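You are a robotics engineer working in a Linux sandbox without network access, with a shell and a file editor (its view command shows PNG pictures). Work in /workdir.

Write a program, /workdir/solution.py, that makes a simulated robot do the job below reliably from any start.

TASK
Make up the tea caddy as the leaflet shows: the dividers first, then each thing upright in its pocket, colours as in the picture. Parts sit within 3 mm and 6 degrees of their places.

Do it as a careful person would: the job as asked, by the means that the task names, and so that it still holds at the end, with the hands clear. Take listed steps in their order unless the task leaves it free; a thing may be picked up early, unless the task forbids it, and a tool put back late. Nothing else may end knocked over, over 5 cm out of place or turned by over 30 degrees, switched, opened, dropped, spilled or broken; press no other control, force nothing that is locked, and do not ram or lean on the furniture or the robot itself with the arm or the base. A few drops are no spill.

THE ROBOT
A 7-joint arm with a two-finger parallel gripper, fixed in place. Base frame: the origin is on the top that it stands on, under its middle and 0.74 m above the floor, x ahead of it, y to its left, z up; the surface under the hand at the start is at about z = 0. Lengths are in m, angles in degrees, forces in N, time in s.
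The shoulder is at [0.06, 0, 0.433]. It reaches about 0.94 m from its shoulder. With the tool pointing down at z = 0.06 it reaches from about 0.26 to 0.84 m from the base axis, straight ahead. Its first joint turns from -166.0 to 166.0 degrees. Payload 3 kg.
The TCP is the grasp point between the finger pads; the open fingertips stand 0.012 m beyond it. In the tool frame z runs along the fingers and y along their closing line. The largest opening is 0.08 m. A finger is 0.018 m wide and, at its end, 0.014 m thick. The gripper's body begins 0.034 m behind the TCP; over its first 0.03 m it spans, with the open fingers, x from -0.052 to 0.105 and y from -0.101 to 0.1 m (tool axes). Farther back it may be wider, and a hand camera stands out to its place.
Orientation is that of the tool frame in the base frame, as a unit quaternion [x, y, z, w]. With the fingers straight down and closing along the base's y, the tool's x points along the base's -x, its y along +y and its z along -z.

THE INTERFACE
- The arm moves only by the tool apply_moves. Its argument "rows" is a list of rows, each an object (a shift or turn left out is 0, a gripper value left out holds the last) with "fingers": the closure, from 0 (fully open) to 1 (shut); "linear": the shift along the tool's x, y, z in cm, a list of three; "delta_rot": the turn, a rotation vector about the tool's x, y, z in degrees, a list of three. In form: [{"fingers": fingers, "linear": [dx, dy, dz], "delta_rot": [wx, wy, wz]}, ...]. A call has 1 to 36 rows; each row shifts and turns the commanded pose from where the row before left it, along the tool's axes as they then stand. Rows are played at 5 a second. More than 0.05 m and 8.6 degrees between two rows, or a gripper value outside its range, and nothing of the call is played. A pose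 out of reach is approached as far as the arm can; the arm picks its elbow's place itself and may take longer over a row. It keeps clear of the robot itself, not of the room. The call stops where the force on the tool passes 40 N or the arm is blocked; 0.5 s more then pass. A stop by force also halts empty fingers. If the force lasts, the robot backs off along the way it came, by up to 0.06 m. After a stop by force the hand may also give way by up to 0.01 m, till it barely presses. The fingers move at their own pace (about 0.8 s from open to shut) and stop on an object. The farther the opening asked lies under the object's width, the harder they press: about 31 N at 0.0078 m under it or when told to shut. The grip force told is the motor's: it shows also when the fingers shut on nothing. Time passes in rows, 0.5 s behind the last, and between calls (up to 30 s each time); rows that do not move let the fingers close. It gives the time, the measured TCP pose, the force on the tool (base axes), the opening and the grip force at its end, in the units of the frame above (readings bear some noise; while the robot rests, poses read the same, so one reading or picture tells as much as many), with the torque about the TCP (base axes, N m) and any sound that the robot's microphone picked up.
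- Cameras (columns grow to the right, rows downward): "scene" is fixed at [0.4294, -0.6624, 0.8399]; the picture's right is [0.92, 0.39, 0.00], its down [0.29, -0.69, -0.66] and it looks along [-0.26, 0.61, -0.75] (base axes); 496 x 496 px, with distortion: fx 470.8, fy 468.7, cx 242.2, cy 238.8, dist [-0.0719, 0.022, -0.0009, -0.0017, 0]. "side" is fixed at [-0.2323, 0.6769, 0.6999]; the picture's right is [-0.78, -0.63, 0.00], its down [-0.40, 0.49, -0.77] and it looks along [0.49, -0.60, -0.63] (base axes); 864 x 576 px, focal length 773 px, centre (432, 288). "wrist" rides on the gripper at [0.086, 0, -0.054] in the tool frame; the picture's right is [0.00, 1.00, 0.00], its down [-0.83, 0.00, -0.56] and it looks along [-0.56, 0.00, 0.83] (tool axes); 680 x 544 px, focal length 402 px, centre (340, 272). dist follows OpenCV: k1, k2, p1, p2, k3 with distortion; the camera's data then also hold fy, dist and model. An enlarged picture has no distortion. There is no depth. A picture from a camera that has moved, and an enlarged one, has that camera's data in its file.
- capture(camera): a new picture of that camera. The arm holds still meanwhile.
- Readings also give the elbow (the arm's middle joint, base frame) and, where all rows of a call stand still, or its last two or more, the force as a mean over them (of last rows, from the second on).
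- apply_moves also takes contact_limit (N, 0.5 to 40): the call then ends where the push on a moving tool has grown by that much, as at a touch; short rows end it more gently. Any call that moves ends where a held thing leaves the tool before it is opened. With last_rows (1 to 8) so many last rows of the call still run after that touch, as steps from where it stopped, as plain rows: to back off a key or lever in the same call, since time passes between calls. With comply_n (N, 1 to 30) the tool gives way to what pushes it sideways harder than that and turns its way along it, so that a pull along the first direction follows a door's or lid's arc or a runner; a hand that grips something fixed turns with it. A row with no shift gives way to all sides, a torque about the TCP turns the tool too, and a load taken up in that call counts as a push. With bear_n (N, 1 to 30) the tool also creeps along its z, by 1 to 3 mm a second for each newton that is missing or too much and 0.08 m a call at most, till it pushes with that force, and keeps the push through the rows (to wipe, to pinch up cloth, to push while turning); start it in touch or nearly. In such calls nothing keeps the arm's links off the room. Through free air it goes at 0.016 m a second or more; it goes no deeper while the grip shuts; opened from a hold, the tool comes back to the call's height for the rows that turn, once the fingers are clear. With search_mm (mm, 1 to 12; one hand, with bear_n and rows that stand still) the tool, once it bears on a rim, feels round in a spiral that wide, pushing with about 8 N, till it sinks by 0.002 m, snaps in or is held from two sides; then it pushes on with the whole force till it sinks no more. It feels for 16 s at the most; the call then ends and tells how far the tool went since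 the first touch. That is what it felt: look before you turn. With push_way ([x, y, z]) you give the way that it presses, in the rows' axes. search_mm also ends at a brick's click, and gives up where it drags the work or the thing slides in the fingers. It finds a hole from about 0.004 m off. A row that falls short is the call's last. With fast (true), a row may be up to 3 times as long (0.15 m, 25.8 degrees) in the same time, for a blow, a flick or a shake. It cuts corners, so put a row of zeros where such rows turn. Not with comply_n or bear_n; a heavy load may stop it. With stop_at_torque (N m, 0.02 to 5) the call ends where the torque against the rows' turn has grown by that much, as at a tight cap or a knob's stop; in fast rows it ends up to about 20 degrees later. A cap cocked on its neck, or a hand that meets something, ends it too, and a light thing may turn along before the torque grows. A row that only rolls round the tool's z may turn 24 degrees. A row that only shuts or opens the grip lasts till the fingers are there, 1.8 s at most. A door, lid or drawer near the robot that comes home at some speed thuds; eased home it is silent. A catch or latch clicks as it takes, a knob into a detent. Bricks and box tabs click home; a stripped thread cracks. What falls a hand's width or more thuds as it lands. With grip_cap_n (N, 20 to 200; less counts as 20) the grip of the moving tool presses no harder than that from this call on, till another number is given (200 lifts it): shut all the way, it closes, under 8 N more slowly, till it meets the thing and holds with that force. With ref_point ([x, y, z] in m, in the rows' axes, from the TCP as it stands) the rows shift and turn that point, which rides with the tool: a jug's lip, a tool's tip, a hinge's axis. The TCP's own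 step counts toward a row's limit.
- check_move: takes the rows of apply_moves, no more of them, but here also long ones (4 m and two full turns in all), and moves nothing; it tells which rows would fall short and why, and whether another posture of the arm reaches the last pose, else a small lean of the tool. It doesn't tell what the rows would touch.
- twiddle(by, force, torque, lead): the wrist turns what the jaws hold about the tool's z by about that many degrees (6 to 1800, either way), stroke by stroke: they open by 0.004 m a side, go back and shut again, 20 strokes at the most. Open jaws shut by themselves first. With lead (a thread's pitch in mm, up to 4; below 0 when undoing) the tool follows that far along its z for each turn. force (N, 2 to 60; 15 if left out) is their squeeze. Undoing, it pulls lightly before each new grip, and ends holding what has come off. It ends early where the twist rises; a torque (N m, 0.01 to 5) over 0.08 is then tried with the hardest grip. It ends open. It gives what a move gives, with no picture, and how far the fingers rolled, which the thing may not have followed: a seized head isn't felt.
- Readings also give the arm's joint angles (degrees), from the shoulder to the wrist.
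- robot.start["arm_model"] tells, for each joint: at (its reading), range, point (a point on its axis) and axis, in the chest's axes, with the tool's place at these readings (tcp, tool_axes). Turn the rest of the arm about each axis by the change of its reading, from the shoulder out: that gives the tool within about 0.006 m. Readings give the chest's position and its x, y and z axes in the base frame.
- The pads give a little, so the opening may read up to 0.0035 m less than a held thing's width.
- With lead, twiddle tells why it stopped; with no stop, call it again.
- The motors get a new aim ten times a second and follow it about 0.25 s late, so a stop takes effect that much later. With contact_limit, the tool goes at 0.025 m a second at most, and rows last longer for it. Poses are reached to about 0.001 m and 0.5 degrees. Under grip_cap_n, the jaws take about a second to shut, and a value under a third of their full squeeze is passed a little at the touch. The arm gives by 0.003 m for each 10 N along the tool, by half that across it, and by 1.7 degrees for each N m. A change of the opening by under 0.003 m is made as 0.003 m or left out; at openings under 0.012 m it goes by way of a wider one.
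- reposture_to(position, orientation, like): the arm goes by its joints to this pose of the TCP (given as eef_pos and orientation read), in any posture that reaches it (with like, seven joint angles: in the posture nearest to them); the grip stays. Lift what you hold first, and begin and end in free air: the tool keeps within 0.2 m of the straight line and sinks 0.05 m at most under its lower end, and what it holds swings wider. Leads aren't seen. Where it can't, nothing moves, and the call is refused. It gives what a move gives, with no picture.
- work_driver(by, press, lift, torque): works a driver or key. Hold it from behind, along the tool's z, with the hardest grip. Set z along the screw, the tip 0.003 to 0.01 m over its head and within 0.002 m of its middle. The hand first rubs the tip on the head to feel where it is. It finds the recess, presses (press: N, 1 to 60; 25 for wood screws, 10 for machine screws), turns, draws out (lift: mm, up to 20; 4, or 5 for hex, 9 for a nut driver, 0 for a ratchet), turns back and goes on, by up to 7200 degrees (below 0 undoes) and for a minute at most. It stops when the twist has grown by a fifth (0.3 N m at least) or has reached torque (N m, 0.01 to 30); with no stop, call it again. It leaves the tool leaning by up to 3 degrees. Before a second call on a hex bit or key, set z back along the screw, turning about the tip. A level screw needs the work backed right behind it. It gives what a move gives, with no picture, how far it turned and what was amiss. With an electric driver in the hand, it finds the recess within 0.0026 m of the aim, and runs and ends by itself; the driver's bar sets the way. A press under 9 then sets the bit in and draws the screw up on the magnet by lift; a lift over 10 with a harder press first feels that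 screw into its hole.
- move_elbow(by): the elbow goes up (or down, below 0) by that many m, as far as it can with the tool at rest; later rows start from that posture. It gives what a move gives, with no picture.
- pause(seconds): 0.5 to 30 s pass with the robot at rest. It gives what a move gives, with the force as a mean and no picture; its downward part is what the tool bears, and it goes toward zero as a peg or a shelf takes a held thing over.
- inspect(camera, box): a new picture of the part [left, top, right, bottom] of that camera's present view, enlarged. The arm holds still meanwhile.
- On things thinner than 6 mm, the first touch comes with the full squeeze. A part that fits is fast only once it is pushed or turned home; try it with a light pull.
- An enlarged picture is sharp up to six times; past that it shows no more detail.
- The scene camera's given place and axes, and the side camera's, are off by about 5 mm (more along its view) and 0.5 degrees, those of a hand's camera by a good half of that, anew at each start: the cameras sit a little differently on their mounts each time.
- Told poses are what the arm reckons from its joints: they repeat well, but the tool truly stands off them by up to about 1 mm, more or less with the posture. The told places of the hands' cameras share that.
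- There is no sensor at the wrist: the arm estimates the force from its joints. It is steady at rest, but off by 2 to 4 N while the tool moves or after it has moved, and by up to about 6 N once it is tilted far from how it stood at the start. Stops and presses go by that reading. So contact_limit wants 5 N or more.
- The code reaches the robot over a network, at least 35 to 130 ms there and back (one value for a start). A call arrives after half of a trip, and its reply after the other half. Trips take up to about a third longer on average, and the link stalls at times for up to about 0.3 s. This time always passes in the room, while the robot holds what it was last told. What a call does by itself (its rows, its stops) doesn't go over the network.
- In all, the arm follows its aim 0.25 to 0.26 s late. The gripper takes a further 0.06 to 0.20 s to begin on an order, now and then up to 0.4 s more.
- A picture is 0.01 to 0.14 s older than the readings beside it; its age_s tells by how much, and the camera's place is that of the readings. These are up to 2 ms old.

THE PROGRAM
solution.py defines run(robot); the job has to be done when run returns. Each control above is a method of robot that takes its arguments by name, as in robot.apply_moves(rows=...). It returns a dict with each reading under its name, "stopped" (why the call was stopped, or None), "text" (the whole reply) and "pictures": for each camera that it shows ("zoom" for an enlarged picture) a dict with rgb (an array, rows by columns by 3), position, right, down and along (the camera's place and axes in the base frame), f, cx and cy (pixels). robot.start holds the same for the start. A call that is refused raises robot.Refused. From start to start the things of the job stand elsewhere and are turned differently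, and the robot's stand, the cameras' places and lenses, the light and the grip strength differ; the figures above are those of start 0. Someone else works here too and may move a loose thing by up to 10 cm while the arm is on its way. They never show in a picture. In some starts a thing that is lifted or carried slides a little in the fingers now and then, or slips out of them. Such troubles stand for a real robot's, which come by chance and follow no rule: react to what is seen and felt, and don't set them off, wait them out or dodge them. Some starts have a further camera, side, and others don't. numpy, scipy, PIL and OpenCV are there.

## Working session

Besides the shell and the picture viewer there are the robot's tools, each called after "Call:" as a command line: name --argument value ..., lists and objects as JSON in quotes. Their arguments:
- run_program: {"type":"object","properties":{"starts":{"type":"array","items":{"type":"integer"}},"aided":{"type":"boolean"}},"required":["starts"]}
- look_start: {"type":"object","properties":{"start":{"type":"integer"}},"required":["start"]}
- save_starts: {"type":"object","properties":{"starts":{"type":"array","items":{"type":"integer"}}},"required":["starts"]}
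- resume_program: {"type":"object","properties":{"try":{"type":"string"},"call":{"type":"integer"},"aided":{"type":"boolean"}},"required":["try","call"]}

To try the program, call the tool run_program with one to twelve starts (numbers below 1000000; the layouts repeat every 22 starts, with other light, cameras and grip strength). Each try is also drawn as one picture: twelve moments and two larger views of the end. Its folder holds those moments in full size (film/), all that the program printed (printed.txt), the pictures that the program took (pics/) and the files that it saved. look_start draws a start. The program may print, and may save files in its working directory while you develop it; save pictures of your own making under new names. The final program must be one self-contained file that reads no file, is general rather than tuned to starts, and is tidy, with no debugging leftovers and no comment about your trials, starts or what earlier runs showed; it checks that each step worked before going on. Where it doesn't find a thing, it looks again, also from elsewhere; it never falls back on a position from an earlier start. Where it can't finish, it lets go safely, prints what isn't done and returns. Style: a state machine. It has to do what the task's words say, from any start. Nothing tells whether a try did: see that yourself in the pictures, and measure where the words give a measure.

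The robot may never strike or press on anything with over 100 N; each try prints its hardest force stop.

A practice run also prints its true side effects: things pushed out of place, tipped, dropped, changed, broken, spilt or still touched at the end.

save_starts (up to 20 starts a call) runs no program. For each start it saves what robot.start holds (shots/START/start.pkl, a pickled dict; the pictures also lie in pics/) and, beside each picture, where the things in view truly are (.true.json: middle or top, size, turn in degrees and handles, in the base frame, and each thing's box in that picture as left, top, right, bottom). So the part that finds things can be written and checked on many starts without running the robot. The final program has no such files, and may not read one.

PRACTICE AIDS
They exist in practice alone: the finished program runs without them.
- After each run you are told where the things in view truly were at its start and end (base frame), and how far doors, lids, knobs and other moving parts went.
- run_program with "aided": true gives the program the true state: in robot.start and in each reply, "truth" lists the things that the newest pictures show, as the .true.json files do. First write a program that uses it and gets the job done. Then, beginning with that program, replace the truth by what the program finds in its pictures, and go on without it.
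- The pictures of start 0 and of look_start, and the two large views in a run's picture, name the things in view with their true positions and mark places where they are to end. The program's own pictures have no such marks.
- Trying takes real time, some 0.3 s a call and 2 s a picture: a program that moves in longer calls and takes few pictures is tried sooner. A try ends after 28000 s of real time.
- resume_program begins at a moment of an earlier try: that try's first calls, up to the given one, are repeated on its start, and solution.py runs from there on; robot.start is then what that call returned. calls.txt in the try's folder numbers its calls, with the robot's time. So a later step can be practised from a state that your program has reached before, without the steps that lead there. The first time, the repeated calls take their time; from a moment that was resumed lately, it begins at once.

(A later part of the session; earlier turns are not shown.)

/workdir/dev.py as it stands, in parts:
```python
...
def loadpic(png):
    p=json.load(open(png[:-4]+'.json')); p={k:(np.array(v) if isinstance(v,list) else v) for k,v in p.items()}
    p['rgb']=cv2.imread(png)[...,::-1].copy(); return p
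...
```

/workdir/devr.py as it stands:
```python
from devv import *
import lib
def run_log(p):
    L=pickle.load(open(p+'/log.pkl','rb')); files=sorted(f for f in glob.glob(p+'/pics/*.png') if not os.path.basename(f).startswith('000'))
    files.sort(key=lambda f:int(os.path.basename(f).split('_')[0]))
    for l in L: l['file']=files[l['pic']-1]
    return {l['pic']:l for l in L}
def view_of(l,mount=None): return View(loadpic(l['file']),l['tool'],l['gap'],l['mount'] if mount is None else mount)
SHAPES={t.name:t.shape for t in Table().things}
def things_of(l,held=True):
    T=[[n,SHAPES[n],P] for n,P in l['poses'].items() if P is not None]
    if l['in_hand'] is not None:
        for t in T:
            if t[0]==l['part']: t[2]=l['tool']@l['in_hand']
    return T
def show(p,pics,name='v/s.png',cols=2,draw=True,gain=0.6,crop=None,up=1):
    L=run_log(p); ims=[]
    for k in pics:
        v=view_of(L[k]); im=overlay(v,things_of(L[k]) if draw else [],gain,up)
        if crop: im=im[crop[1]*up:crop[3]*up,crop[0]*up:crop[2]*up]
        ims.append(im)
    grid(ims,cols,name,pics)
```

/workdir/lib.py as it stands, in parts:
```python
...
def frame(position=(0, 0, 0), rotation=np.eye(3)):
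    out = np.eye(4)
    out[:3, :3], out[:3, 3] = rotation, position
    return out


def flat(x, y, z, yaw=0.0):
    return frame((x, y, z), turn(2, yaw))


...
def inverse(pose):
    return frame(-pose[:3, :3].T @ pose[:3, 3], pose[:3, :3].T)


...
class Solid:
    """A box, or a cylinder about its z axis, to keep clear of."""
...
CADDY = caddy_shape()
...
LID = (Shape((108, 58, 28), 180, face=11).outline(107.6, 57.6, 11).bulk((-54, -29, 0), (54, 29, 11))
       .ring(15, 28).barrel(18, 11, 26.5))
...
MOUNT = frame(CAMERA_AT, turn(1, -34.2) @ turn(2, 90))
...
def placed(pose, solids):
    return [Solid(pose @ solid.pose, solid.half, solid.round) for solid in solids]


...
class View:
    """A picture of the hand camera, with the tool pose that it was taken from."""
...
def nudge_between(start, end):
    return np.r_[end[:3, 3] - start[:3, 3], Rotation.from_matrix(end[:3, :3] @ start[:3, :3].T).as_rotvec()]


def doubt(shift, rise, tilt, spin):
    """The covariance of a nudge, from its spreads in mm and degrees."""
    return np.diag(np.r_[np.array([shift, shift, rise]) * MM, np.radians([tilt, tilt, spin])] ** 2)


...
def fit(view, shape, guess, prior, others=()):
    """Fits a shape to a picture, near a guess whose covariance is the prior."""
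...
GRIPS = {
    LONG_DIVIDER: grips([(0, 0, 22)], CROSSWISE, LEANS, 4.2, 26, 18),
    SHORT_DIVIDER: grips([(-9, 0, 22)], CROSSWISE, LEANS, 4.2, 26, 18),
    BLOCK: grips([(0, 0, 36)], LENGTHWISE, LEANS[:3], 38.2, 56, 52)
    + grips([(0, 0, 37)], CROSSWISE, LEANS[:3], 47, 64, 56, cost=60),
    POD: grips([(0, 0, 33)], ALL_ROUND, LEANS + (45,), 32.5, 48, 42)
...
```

```bash
cd /workdir; python3 - <<'EOF'
from devr import *
files=sorted(glob.glob('runs/014_start3/pics/*_wrist.png'))[-37:]
m=run_log('runs/013_start3')[9]['mount']
def V(f):
    p=loadpic(f); T=frame(p['position'],Rotation.from_matrix(np.column_stack([p['right'],p['down'],p['along']])).as_matrix())@inverse(MOUNT); return View(p,T,0.017,m)
cm=[[0,0,0]]; 
for d in [0, .2, .2, .2, .2, .2, -.2, -.2, -.2, -.2, -.2, -.2, .2, .2]+[.2, .2, .2, -.2, -.2, -.2]+[.2, .2, -.2, -.2]: cm.append([0,0,d])
for d in [.3, .3, .3, -.3, -.3, -.3]: cm.append([d,0,0])
for d in [.3, .3, .3, -.3, -.3, -.3]: cm.append([0,d,0])
cm=np.cumsum(cm,0); C=flat(.3205,-0.0008,-.001,89.25); T0=None
for f,c in zip(files,cm):
    v=V(f); lid=placed(v.tool@inverse(GRIPS[LID][0].tool),[Solid(flat(0,0,.008),(.066,.066,.01),True)])
    s=fit(v,CADDY,C,doubt(1,1,.1,.3),lid); s=fit(v,CADDY,s.pose,doubt(1,1,.01,.3),lid)
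    if T0 is None: C=s.pose; T0=v.tool
    A=C@inverse(s.pose)@v.tool
    print(c,'told',(nudge_between(T0,v.tool)*U),'seen',(nudge_between(T0,A)*U)[[0,1,2,5]],'%.2f %.0f'%(s.support,s.length*1000))
print(T0)
EOF
```

```text
[0. 0. 0.] told [0. 0. 0. 0. 0. 0.] seen [ 0.  0.  0. -0.] 0.67 263
[0. 0. 0.] told [ 0.25 -0.31  0.38 -0.01  0.01  0.03] seen [ 0.31 -0.49  0.41 -0.  ] 0.66 263
[0.  0.  0.2] told [ 0.04  0.29  0.48 -0.01  0.01  0.03] seen [-0.07  0.14  0.51  0.1 ] 0.68 263
[0.  0.  0.4] told [ 0.22 -0.33 -0.04 -0.02 -0.02 -0.47] seen [ 0.11 -0.08  0.02 -0.49] 0.66 263
[0.  0.  0.6] told [ 0.61 -0.73  0.16 -0.02 -0.01 -0.46] seen [ 0.44 -0.52  0.15 -0.48] 0.67 259
[0.  0.  0.8] told [ 0.31 -0.23  0.26 -0.02 -0.01 -0.47] seen [ 0.2  -0.09  0.3  -0.5 ] 0.67 263
[0. 0. 1.] told [ 0.38 -0.23  0.1  -0.   -0.02 -0.97] seen [ 0.29 -0.34 -0.02 -1.  ] 0.66 259
[0.  0.  0.8] told [ 0.67 -0.52  0.51  0.   -0.01 -0.97] seen [ 0.55 -0.53  0.46 -0.97] 0.67 259
[0.  0.  0.6] told [ 0.31 -0.11  0.1   0.   -0.01 -0.46] seen [ 0.21 -0.13  0.14 -0.42] 0.69 263
[0.  0.  0.4] told [ 0.52 -0.22 -0.01 -0.01 -0.02 -0.47] seen [ 0.34 -0.21  0.05 -0.44] 0.67 263
[0.  0.  0.2] told [ 0.66 -0.67  0.25  0.03 -0.01  0.03] seen [ 0.55 -0.54  0.39  0.02] 0.70 259
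[0. 0. 0.] told [ 0.25  0.01  0.11  0.01 -0.02  0.04] seen [ 0.18 -0.08  0.14  0.01] 0.68 263
[ 0.   0.  -0.2] told [-0.23 -0.4   0.2   0.   -0.02  0.04] seen [-0.28 -0.44  0.19 -0.  ] 0.67 259
[0. 0. 0.] told [-0.01 -0.29  0.21  0.01 -0.03  0.02] seen [-0.08 -0.36  0.21 -0.02] 0.68 259
[0.  0.  0.2] told [ 0.08 -0.1   0.1   0.   -0.01  0.02] seen [-0.03 -0.14  0.09  0.02] 0.70 263
[0.  0.  0.4] told [ 0.27 -0.2  -0.09  0.01 -0.03 -0.36] seen [ 0.21 -0.21  0.04 -0.38] 0.70 263
[0.  0.  0.6] told [-0.24 -0.54  0.16 -0.03 -0.09 -0.78] seen [-0.15 -0.58  0.29 -0.79] 0.68 259
[0.  0.  0.8] told [-0.01 -0.31 -0.08  0.01 -0.11 -0.65] seen [-0.02 -0.27  0.08 -0.66] 0.67 263
[0.  0.  0.6] told [ 0.22 -0.42  0.19 -0.01 -0.11 -0.34] seen [ 0.19 -0.74  0.35 -0.39] 0.65 259
[0.  0.  0.4] told [ 0.09 -0.62 -0.03 -0.02 -0.11 -0.19] seen [ 0.03 -0.85  0.12 -0.21] 0.66 255
[0.  0.  0.2] told [ 0.1  -0.53  0.26 -0.03 -0.11 -0.2 ] seen [-0.01 -0.82  0.35 -0.19] 0.65 255
[0.  0.  0.4] told [-0.01 -0.36 -0.19 -0.06 -0.13 -0.12] seen [-0.1  -0.45 -0.21 -0.13] 0.67 259
[0.  0.  0.6] told [-0.23 -0.78 -0.11 -0.07 -0.18 -0.6 ] seen [-0.28 -0.58  0.04 -0.55] 0.64 255
[0.  0.  0.4] told [ 0.28 -0.62 -0.25 -0.23  0.1  -0.18] seen [-0.03 -0.91 -0.17 -0.21] 0.64 255
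[0.  0.  0.2] told [ 0.18 -0.51 -0.14 -0.22  0.12 -0.06] seen [-0.19 -0.7  -0.1  -0.03] 0.67 259
[0.3 0.  0.2] told [ 0.37 -0.51 -0.14 -0.22  0.12 -0.06] seen [-0.03 -0.76 -0.07 -0.05] 0.65 255
[0.6 0.  0.2] told [ 0.48 -0.81 -0.04 -0.23  0.12 -0.06] seen [ 0.17 -1.04  0.   -0.07] 0.63 263
[0.9 0.  0.2] told [ 0.27 -0.92  0.65 -0.23  0.12 -0.05] seen [ 0.13 -0.86  0.63 -0.01] 0.66 255
[0.6 0.  0.2] told [ 0.38 -0.92  0.35 -0.23  0.12 -0.06] seen [ 0.28 -0.95  0.28 -0.07] 0.66 255
[0.3 0.  0.2] told [ 0.38 -0.62  0.35 -0.23  0.12 -0.06] seen [ 0.23 -0.67  0.24 -0.1 ] 0.65 255
[-0.   0.   0.2] told [ 0.28 -0.42  0.25 -0.23  0.12 -0.06] seen [ 0.18 -0.42  0.24 -0.05] 0.67 255
[-0.   0.3  0.2] told [ 0.56 -0.42  0.35 -0.23  0.12 -0.05] seen [ 0.46 -0.42  0.31 -0.08] 0.66 255
[-0.   0.6  0.2] told [-0.42 -0.92  0.54 -0.24  0.11 -0.06] seen [-0.61 -1.03  0.48 -0.1 ] 0.67 255
[-0.   0.9  0.2] told [-0.9  -0.22  0.25 -0.23  0.11 -0.07] seen [-0.99 -0.18  0.39 -0.08] 0.69 259
[-0.   0.6  0.2] told [-0.5  -0.62 -0.05 -0.23  0.12 -0.07] seen [-0.6  -0.62  0.11 -0.11] 0.69 259
[-0.   0.3  0.2] told [-0.49 -0.31 -0.34 -0.22  0.1  -0.07] seen [-0.45 -0.41  0.13 -0.05] 0.67 259
[-0.  -0.   0.2] told [-0.19 -0.1  -0.22 -0.21  0.11 -0.08] seen [-0.07 -0.3   0.22 -0.12] 0.66 259
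[[-0.01 -1.   -0.    0.32]
 [-1.    0.01  0.    0.  ]
 [-0.    0.   -1.    0.09]
 [ 0.    0.    0.    1.  ]]
```

```bash
cd /workdir; ls; wc -l src/*.py; cat build.sh; ls exp runs | head -80
```

```text
ba.py
body.py
build.sh
dev.py
devr.py
devv.py
dims.py
exp
explib.py
kin.py
lib.py
mont.py
pics
runs
shots
solution.py
src
start0
sub.py
summ.py
summ.txt
summ2.py
tdet.py
tplan.py
v
  123 src/00_head.py
  127 src/10_kin.py
  160 src/20_shapes.py
  255 src/30_vision.py
  163 src/40_detect.py
  190 src/50_plan.py
  163 src/60_parts.py
   85 src/70_arm.py
  452 src/80_job.py
 1718 total
#!/bin/bash
# usage: build.sh [exp file]; with an exp file its run() replaces the real one
cd /workdir; cat src/*.py > lib.py; cat lib.py $1 > solution.py; python3 -c "import ast;ast.parse(open('solution.py').read())"
exp:
common.py
e1.py
e2.py
e3.py
e4.py
e5.py
e6.py
trace.py

runs:
003_start0
004_start0
005_start0
006_start0
006_start3
007_start3
008_start0
009_start0
010_start22
010_start28
011_start24
011_start25
011_start28
011_start29
011_start31
011_start36
011_start39
011_start43
012_start3
013_start3
013_start8
014_start3
```

```bash
cd /workdir; cat src/00_head.py src/10_kin.py src/20_shapes.py
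```

```text
"""Makes up the tea caddy as its leaflet shows.

Things are found and measured in the pictures of the hand camera, by fitting
the edges of their shapes.  A state machine takes each of them through
locate, grasp, carry, insert and verify.  Lengths are in m, angles in degrees.
"""
from dataclasses import dataclass, field, replace
from enum import Enum, auto
from functools import cache, cached_property
from itertools import compress, pairwise

import cv2
import numpy as np
from scipy import linalg, ndimage
from scipy.spatial.transform import Rotation

MM = 0.001
X, Y, Z = np.eye(3)


# ---------------------------------------------------------------- geometry

def turn(axis, degrees):
    """Rotation matrices about the x (0), y (1) or z (2) axis."""
    angle = np.radians(np.asarray(degrees, float))
    i, j = (axis + 1) % 3, (axis + 2) % 3
    out = np.zeros(angle.shape + (3, 3))
    out[..., axis, axis] = 1
    out[..., i, i] = out[..., j, j] = np.cos(angle)
    out[..., j, i] = np.sin(angle)
    out[..., i, j] = -np.sin(angle)
    return out


def frame(position=(0, 0, 0), rotation=np.eye(3)):
    out = np.eye(4)
    out[:3, :3], out[:3, 3] = rotation, position
    return out


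def flat(x, y, z, yaw=0.0):
    return frame((x, y, z), turn(2, yaw))


def twist(six):
    """The frame of a shift and a rotation vector (radians)."""
    return frame(six[:3], Rotation.from_rotvec(six[3:]).as_matrix())


def inverse(pose):
    return frame(-pose[:3, :3].T @ pose[:3, 3], pose[:3, :3].T)


def moved(pose, points):
    return np.asarray(points) @ pose[:3, :3].T + pose[:3, 3]


def shifted(pose, offset):
    return frame(pose[:3, 3] + offset, pose[:3, :3])


def yaw_of(pose):
    return np.degrees(np.arctan2(pose[1, 0], pose[0, 0]))


def tilt_of(pose):
    return np.degrees(np.arccos(np.clip(pose[2, 2], -1, 1)))


def wrapped(degrees, period=360.0):
    return (degrees + period / 2) % period - period / 2


def distance(a, b):
    """Shift and turn between two poses."""
    cosine = (np.trace(a[:3, :3].T @ b[:3, :3]) - 1) / 2
    return np.linalg.norm(a[:3, 3] - b[:3, 3]), np.degrees(np.arccos(np.clip(cosine, -1, 1)))


def unit(vectors):
    return vectors / np.maximum(np.linalg.norm(vectors, axis=-1, keepdims=True), 1e-12)


def lattice(*axes):
    return np.stack(np.meshgrid(*axes, indexing="ij"), -1).reshape(-1, len(axes))


def pointing_down(position, yaw, lean=0.0):
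    """A tool pose; at yaw 0 the camera is on the -x side, and a lean raises it."""
    return frame(position, turn(2, yaw) @ turn(1, 180 + lean))


@dataclass
class Solid:
    """A box, or a cylinder about its z axis, to keep clear of."""
    pose: np.ndarray
    half: tuple
    round: bool = False

    def gap(self, points):
        local = (points - self.pose[:3, 3]) @ self.pose[:3, :3]
        if self.round:
            over = np.stack([np.hypot(local[..., 0], local[..., 1]) - self.half[0],
                             np.abs(local[..., 2]) - self.half[2]], -1)
        else:
            over = np.abs(local) - self.half
        return np.linalg.norm(np.maximum(over, 0), axis=-1) + np.minimum(over.max(-1), 0)


def least_gap(solids, points):
    gap = np.full(points.shape[:-1], 1.0)
    for solid in solids:
        gap = np.minimum(gap, solid.gap(points))
    return gap


def box_points(low, high, step):
    """Points all over the faces of a box."""
    axes = [np.linspace(a, b, max(2, int(np.ceil((b - a) / step)) + 1)) for a, b in zip(low, high)]
    points = lattice(*axes)
    return points[(np.isclose(points, low) | np.isclose(points, high)).any(1)]


# -------------------------------------------------------------- kinematics

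SHOULDER = np.array([0.06, 0.0, 0.433])
UPPER_ARM = np.array([0.0825, 0.0, 0.316])
FOREARM = np.array([-0.0825, 0.0, 0.384])
WRIST_TO_TCP = np.array([-0.088, 0.0, 0.207])
JOINT_RANGE = np.array([[-164, 164], [-99, 99], [-164, 164], [6, 174],
                        [-164, 164], [-33, 179], [-209, 119]], float)
CAMERA_AT = np.array([0.086, 0.0, -0.054])
CAMERA_LEAN = 34.0
FINGERTIP = 0.012
FINGER_WIDTH = 0.018
FINGER_THICKNESS = 0.014
WIDEST = 0.08

HAND_BOXES = [((-0.034, -0.101, -0.105), (0.034, 0.101, -0.034)),
              ((-0.052, -0.05, -0.105), (-0.034, 0.05, -0.034)),
              ((0.06, -0.026, -0.09), (0.108, 0.026, -0.034))]
HAND_BODY = np.vstack([box_points(low, high, 0.014) for low, high in HAND_BOXES])
HAND_OUTLINE = np.vstack([box_points(low, high, 0.04) for low, high in HAND_BOXES]
                         + [lattice([-0.009, 0.009], [-0.054, -0.025, 0, 0.025, 0.054], [FINGERTIP])])
STAND = Solid(flat(-0.02, 0.043, 0.075), (0.172, 0.175, 0.027))
TRUNK = [Solid(flat(0.02, 0.0, 0.17), (0.115, 0.095, 0.07)),
         Solid(flat(0.06, 0.0, 0.3), (0.075, 0.075, 0.2), round=True),
         Solid(flat(0.06, 0.0, 0.433), (0.125, 0.125, 0.065), round=True)]
MAST = Solid(flat(-0.14, 0.16, 0.8), (0.045, 0.045, 0.7), round=True)


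class Postures:
    """Where the arm's parts are at each row of joint angles."""

    def __init__(self, joints):
        q = self.joints = np.atleast_2d(np.asarray(joints, float))
        frames, rotation = [], np.eye(3)
        for index in range(7):
            rotation = rotation @ turn(1 if index % 2 else 2, q[:, index])
            frames.append(rotation)
        self.frames = frames
        self.elbow = SHOULDER + frames[2] @ UPPER_ARM
        self.wrist = self.elbow + frames[3] @ FOREARM
        self.tcp = self.wrist + frames[5] @ WRIST_TO_TCP
        self.rotation = frames[6]

    def pose(self, row=0):
        return frame(self.tcp[row], self.rotation[row])

    def on_tool(self, points):
        return self.tcp[:, None] + points @ self.rotation.transpose(0, 2, 1)

    def jacobian(self):
        axes = np.stack([f[:, :, 1 if i % 2 else 2] for i, f in enumerate(self.frames)], 1)
        shoulder = np.broadcast_to(SHOULDER, self.tcp.shape)
        pivots = np.stack([shoulder] * 3 + [self.elbow, self.wrist, self.wrist, self.tcp], 1)
        return np.concatenate([np.cross(axes, self.tcp[:, None] - pivots), axes], 2).transpose(0, 2, 1)

    def slack(self):
        """How many degrees each posture is from the end of a joint's range."""
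        return np.minimum(self.joints - JOINT_RANGE[:, 0], JOINT_RANGE[:, 1] - self.joints).min(1)

    def link_gap(self, solids):
        """The room that the links leave to the solids and to the robot itself."""
        forearm = self.elbow[:, None] + np.linspace(0, 1, 6)[:, None] * (self.wrist - self.elbow)[:, None]
        flange = self.on_tool(np.outer([-0.14, -0.19, -0.24], Z))
        links = np.concatenate([forearm, flange], 1)
        outer = least_gap(solids + [STAND, MAST], links).min(1) - 0.075
        inner = least_gap(TRUNK, links[:, 4:]).min(1) - 0.06
        return np.minimum(outer, inner)


def inverse_kinematics(pose, step=8.0):
    """Joint angles that reach a tool pose, for a grid of values of the last joint."""
    q7 = np.arange(JOINT_RANGE[6, 0], JOINT_RANGE[6, 1], step)
    link6 = pose[:3, :3] @ turn(2, -q7)
    reach = pose[:3, 3] - link6 @ WRIST_TO_TCP - SHOULDER
    upper, fore = np.linalg.norm(UPPER_ARM), np.linalg.norm(FOREARM)
    bend = np.arctan2(UPPER_ARM[0], UPPER_ARM[2]) - np.arctan2(FOREARM[0], FOREARM[2])
    found = []
    with np.errstate(invalid="ignore"):
        q4 = np.degrees(np.arccos(((reach ** 2).sum(1) - upper ** 2 - fore ** 2) / (2 * upper * fore)) + bend)
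        in4 = turn(1, -q4) @ UPPER_ARM + FOREARM
        in6 = np.einsum("nij,ni->nj", link6, reach)
        spread = np.arccos(in4[:, 2] / np.hypot(in6[:, 0], in6[:, 2]))
        for side in (1, -1):
            q6 = np.degrees(np.arctan2(-in6[:, 0], in6[:, 2]) + side * spread)
            in5 = np.einsum("nij,nj->ni", turn(1, q6), in6)
            q5 = np.degrees(np.arctan2(in4[:, 1], in4[:, 0]) - np.arctan2(in5[:, 1], in5[:, 0]))
            link3 = link6 @ turn(1, -q6) @ turn(2, -q5) @ turn(1, -q4)
            for way in (1, -1):
                q1 = np.degrees(np.arctan2(way * link3[:, 1, 2], way * link3[:, 0, 2]))
                q2 = np.degrees(way * np.arccos(link3[:, 2, 2]))
                q3 = np.degrees(np.arctan2(way * link3[:, 2, 1], -way * link3[:, 2, 0]))
                found.append(np.stack([q1, q2, q3, q4, wrapped(q5), wrapped(q6), q7], 1))
        joints = np.vstack(found)
        return joints[((joints > JOINT_RANGE[:, 0]) & (joints < JOINT_RANGE[:, 1])).all(1)]


def followed(joints, goal, steps=6):
    """Where these postures end if the tool goes straight to a pose by least joint motion."""
    joints = np.array(joints, float)
    for left in list(range(steps, 0, -1)) + [1]:
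        now = Postures(joints)
        spin = Rotation.from_matrix(goal[:3, :3] @ now.rotation.transpose(0, 2, 1)).as_rotvec()
        error = np.hstack([goal[:3, 3] - now.tcp, spin]) / left
        jacobian = now.jacobian()
        normal = jacobian @ jacobian.transpose(0, 2, 1) + 1e-5 * np.eye(6)
        joints += np.degrees(np.einsum("nij,ni->nj", jacobian, np.linalg.solve(normal, error[..., None])[..., 0]))
    return joints


def good_postures(poses, solids):
    """Postures for the first pose from which the others can be followed, each with its cost."""
    joints = inverse_kinematics(poses[0])
    cost, now = np.zeros(len(joints)), joints
    for index, pose in enumerate(poses):
        if not len(joints):
            break
        now = followed(now, pose) if index else now
        arm = Postures(now)
        slack, gap = arm.slack(), arm.link_gap(solids)
        weakest = np.linalg.svd(arm.jacobian(), compute_uv=False)[:, -1]
        cost = np.maximum(cost, 12 * np.maximum(22 - slack, 0) + 3000 * np.maximum(0.04 - gap, 0)
                          + 3000 * np.maximum(0.05 - weakest, 0) + 600 * np.maximum(0.58 - arm.elbow[:, 2], 0))
        keep = (slack > 3) & (gap > 0.005) & (np.abs(arm.tcp - pose[:3, 3]).max(1) < 2 * MM)
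        joints, now, cost = joints[keep], now[keep], cost[keep]
    return joints, cost


# ------------------------------------------------------------------ shapes

class Shape:
    """The edges and the bulk of a thing, given in mm from the middle of its foot.

    It looks the same after a turn by its period; a round thing's period is 0.
    Its gaps are spots on an off-centre slot or notch, which tell how it faces.
    """

    def __init__(self, size, period, face=None):
        self.size = np.array(size) * MM
        self.period = period
        corners = np.array([(-1, -1, 0), (1, -1, 0), (1, 1, 0)]) * self.size / 2 + (face or size[2]) * MM * Z
        self.sides = [corners[:2], corners[1:]] if period else []
        self.points, self.tangents = np.empty((0, 3)), np.empty((0, 3))
        self.lengths = np.empty(0)
        self.barrels, self.solids = [], []
        self.gaps, self.gap_axis = [], X

    def add(self, points, tangents, length):
        self.points = np.vstack([self.points, points * MM])
        self.tangents = np.vstack([self.tangents, tangents])
        self.lengths = np.r_[self.lengths, np.full(len(points), length * MM)]
        return self

    def line(self, start, end, step=4.0):
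        start, span = np.array(start, float), np.subtract(end, start)
        length = np.linalg.norm(span)
        count = max(2, round(length / step))
        points = start + np.outer((np.arange(count) + 0.75) / (count + 0.5), span)
        return self.add(points, np.tile(span / length, (count, 1)), length / count)

    def loop(self, corners, step=4.0):
        for index, corner in enumerate(corners):
            self.line(corners[index - 1], corner, step)
        return self

    def outline(self, length, width, z, step=4.0):
        return self.loop([(x * length / 2, y * width / 2, z) for x, y in ((-1, -1), (1, -1), (1, 1), (-1, 1))], step)

    def ring(self, diameter, z, x=0.0):
        count = round(np.pi * diameter / 3.5)
        turns = turn(2, np.arange(count) * 360 / count)
        return self.add(turns @ X * diameter / 2 + (x, 0, z), turns @ Y, np.pi * diameter / count)

    def box(self, length, width, foot, top):
        self.outline(length, width, top).outline(length, width, foot, 8)
        for x, y in lattice([-length / 2, length / 2], [-width / 2, width / 2]):
            self.line((x, y, foot), (x, y, top))
        return self

    def bulk(self, low, high):
        low, high = np.minimum(low, high) * MM, np.maximum(low, high) * MM
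        self.solids.append(Solid(frame((low + high) / 2), (high - low) / 2))
        return self

    def barrel(self, diameter, foot, top):
        self.barrels.append((diameter / 2 * MM, foot * MM, top * MM))
        half = np.array([diameter, diameter, top - foot]) / 2 * MM
        self.solids.append(Solid(frame((0, 0, (foot + top) / 2 * MM)), half, round=True))
        return self

    def walls(self, outer, inner, floor, top):
        """The bulk of an open box."""
        for side in (-0.5, 0.5):
            self.bulk((side * inner[0], -outer[1] / 2, 0), (side * outer[0], outer[1] / 2, top))
            self.bulk((-outer[0] / 2, side * inner[1], 0), (outer[0] / 2, side * outer[1], top))
        return self.bulk((-outer[0] / 2, -outer[1] / 2, 0), (outer[0] / 2, outer[1] / 2, floor))

    @cached_property
    def skin(self):
        """Points just under the top faces, where the thing's colour shows best."""
        points = []
        for solid in self.solids[:4]:
            spots = lattice([-0.6, 0, 0.6], [-0.55, 0.55], [0.9]) if solid.round else lattice(
                [-0.9, -0.3, 0.3, 0.9], [-0.4, 0.4], [0.9])
            points.append(moved(solid.pose, spots[:, [1, 0, 2] if solid.half[1] > solid.half[0] else [0, 1, 2]]
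                                * solid.half))
        points = np.vstack(points)
        return points if len(points) <= 16 else points[::2]


SLOT_X, SLOT_Y, SLOT_WIDTH = 58.0, 7.5, 6.0
FLOOR, RIM = 10.0, 32.0
HOLE_PITCH, HOLE_FLOOR = 35.0, 20.0


def caddy_shape():
    """Its x runs to the right and its y to the back, seen from the brass plate."""
    shape = Shape((268, 137, RIM), 360).box(268, 137, 0.7, RIM - 0.3)
    shape.walls((268, 137), (250, 119), FLOOR, RIM - 0.3)
    half = SLOT_WIDTH / 2
    for side in (-1, 1):
        for z, step in ((RIM, 4), (FLOOR, 8)):
            for a, b in ((-125, -SLOT_X - half), (-SLOT_X + half, SLOT_X - half), (SLOT_X + half, 125)):
                shape.line((a, side * 59.5, z), (b, side * 59.5, z), step)
            for a, b in ((-59.5, SLOT_Y - half), (SLOT_Y + half, 59.5)):
                shape.line((side * 125, a, z), (side * 125, b, z), step)
        for cheek in (-half, half):
            shape.line((side * 125, SLOT_Y + cheek, RIM), (side * 129, SLOT_Y + cheek, RIM))
            for x in (-SLOT_X + cheek, SLOT_X + cheek):
                shape.line((x, side * 59.5, RIM), (x, side * 63.5, RIM))
        across = SLOT_Y + np.array([-1, 0, 1])
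        shape.gaps += [lattice([side * 125.2], across, [17, 21, 25, 29]) * MM,
                       lattice(side * np.array([126.3, 127, 127.7]), across, [RIM]) * MM]
    shape.gap_axis = Y
    return shape


def divider_shape(length, notches, notched_top):
    shape = Shape((length, 5, 22), 180 if notched_top else 360)
    cut, plain = (22, 0.7) if notched_top else (0.7, 22)
    stops = [-length / 2] + [x + side * SLOT_WIDTH / 2 for x in notches for side in (-1, 1)] + [length / 2]
    shape.outline(length, 4.9, plain, 4)
    for index, (a, b) in enumerate(zip(stops, stops[1:])):
        z = 11 if index % 2 else cut
        shape.bulk((a, -2.5, plain), (b, 2.5, z))
        for y in (-2.45, 2.45):
            shape.line((a, y, z), (b, y, z))
    for x in stops:
        for z in (cut, plain if abs(x) == length / 2 else 11):
            shape.line((x, -1.9, z), (x, 1.9, z), 1)
        for y in (-2.45, 2.45):
            shape.line((x, y, cut), (x, y, plain if abs(x) == length / 2 else 11), 3)
    if not notched_top:
        shape.gaps = [lattice(notches[0] + np.array([-1, 0, 1]), [y], [2.5, 4.5, 6.5, 8.5]) * MM for y in (-2.5, 2.5)]
    return shape


def block_shape():
    shape = Shape((109, 48, 34), 180).box(109, 48, 0.7, 34).bulk((-54.5, -24, 0), (54.5, 24, 34))
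    for x in (-HOLE_PITCH, 0, HOLE_PITCH):
        shape.ring(32, 34, x)
    return shape


def leaflet_shape():
    """A board that leans back by 30 degrees from its foot, on a stand."""
    corners = np.array([(-210, 0, 4), (210, 0, 4), (210, 150, 264), (-210, 150, 264)])
    shape = Shape((420, 195, 265), 360).loop(corners, 12)
    shape.sides = [corners[:2] * MM, corners[2:] * MM]
    shape.solids.append(Solid(frame((0, 0.101, 0.119), turn(0, 60)), (0.21, 0.15, 0.03)))
    return shape


CADDY = caddy_shape()
LONG_DIVIDER = divider_shape(257, (-SLOT_X, SLOT_X), True)
SHORT_DIVIDER = divider_shape(126, (SLOT_Y,), False)
BLOCK = block_shape()
POD = Shape((34, 34, 32.5), 0).ring(34, 32.5).ring(30, 0.5).barrel(30.7, 0, 31).barrel(34, 31, 32.5)
CARTON = Shape((31, 48, 64), 180).box(30.9, 47.8, 0.7, 64).bulk((-15.5, -24, 0), (15.5, 24, 64))
POT = (Shape((108, 58, 40), 180).box(108, 58, 1, 39.8).outline(100, 50, 39.8)
       .walls((108, 58), (100, 50), 27, 40))
LID = (Shape((108, 58, 28), 180, face=11).outline(107.6, 57.6, 11).bulk((-54, -29, 0), (54, 29, 11))
       .ring(15, 28).barrel(18, 11, 26.5))
CUP = Shape((57, 57, 62), 0).ring(56.8, 61.5).ring(50.6, 61.7).ring(55, 1.5).barrel(56.3, 0, 61.5)
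LEAFLET = leaflet_shape()
TUB = Shape((260, 132, 63), 180).outline(260, 132, 62, 8).bulk((-130, -66, 0), (130, 66, 62))
```

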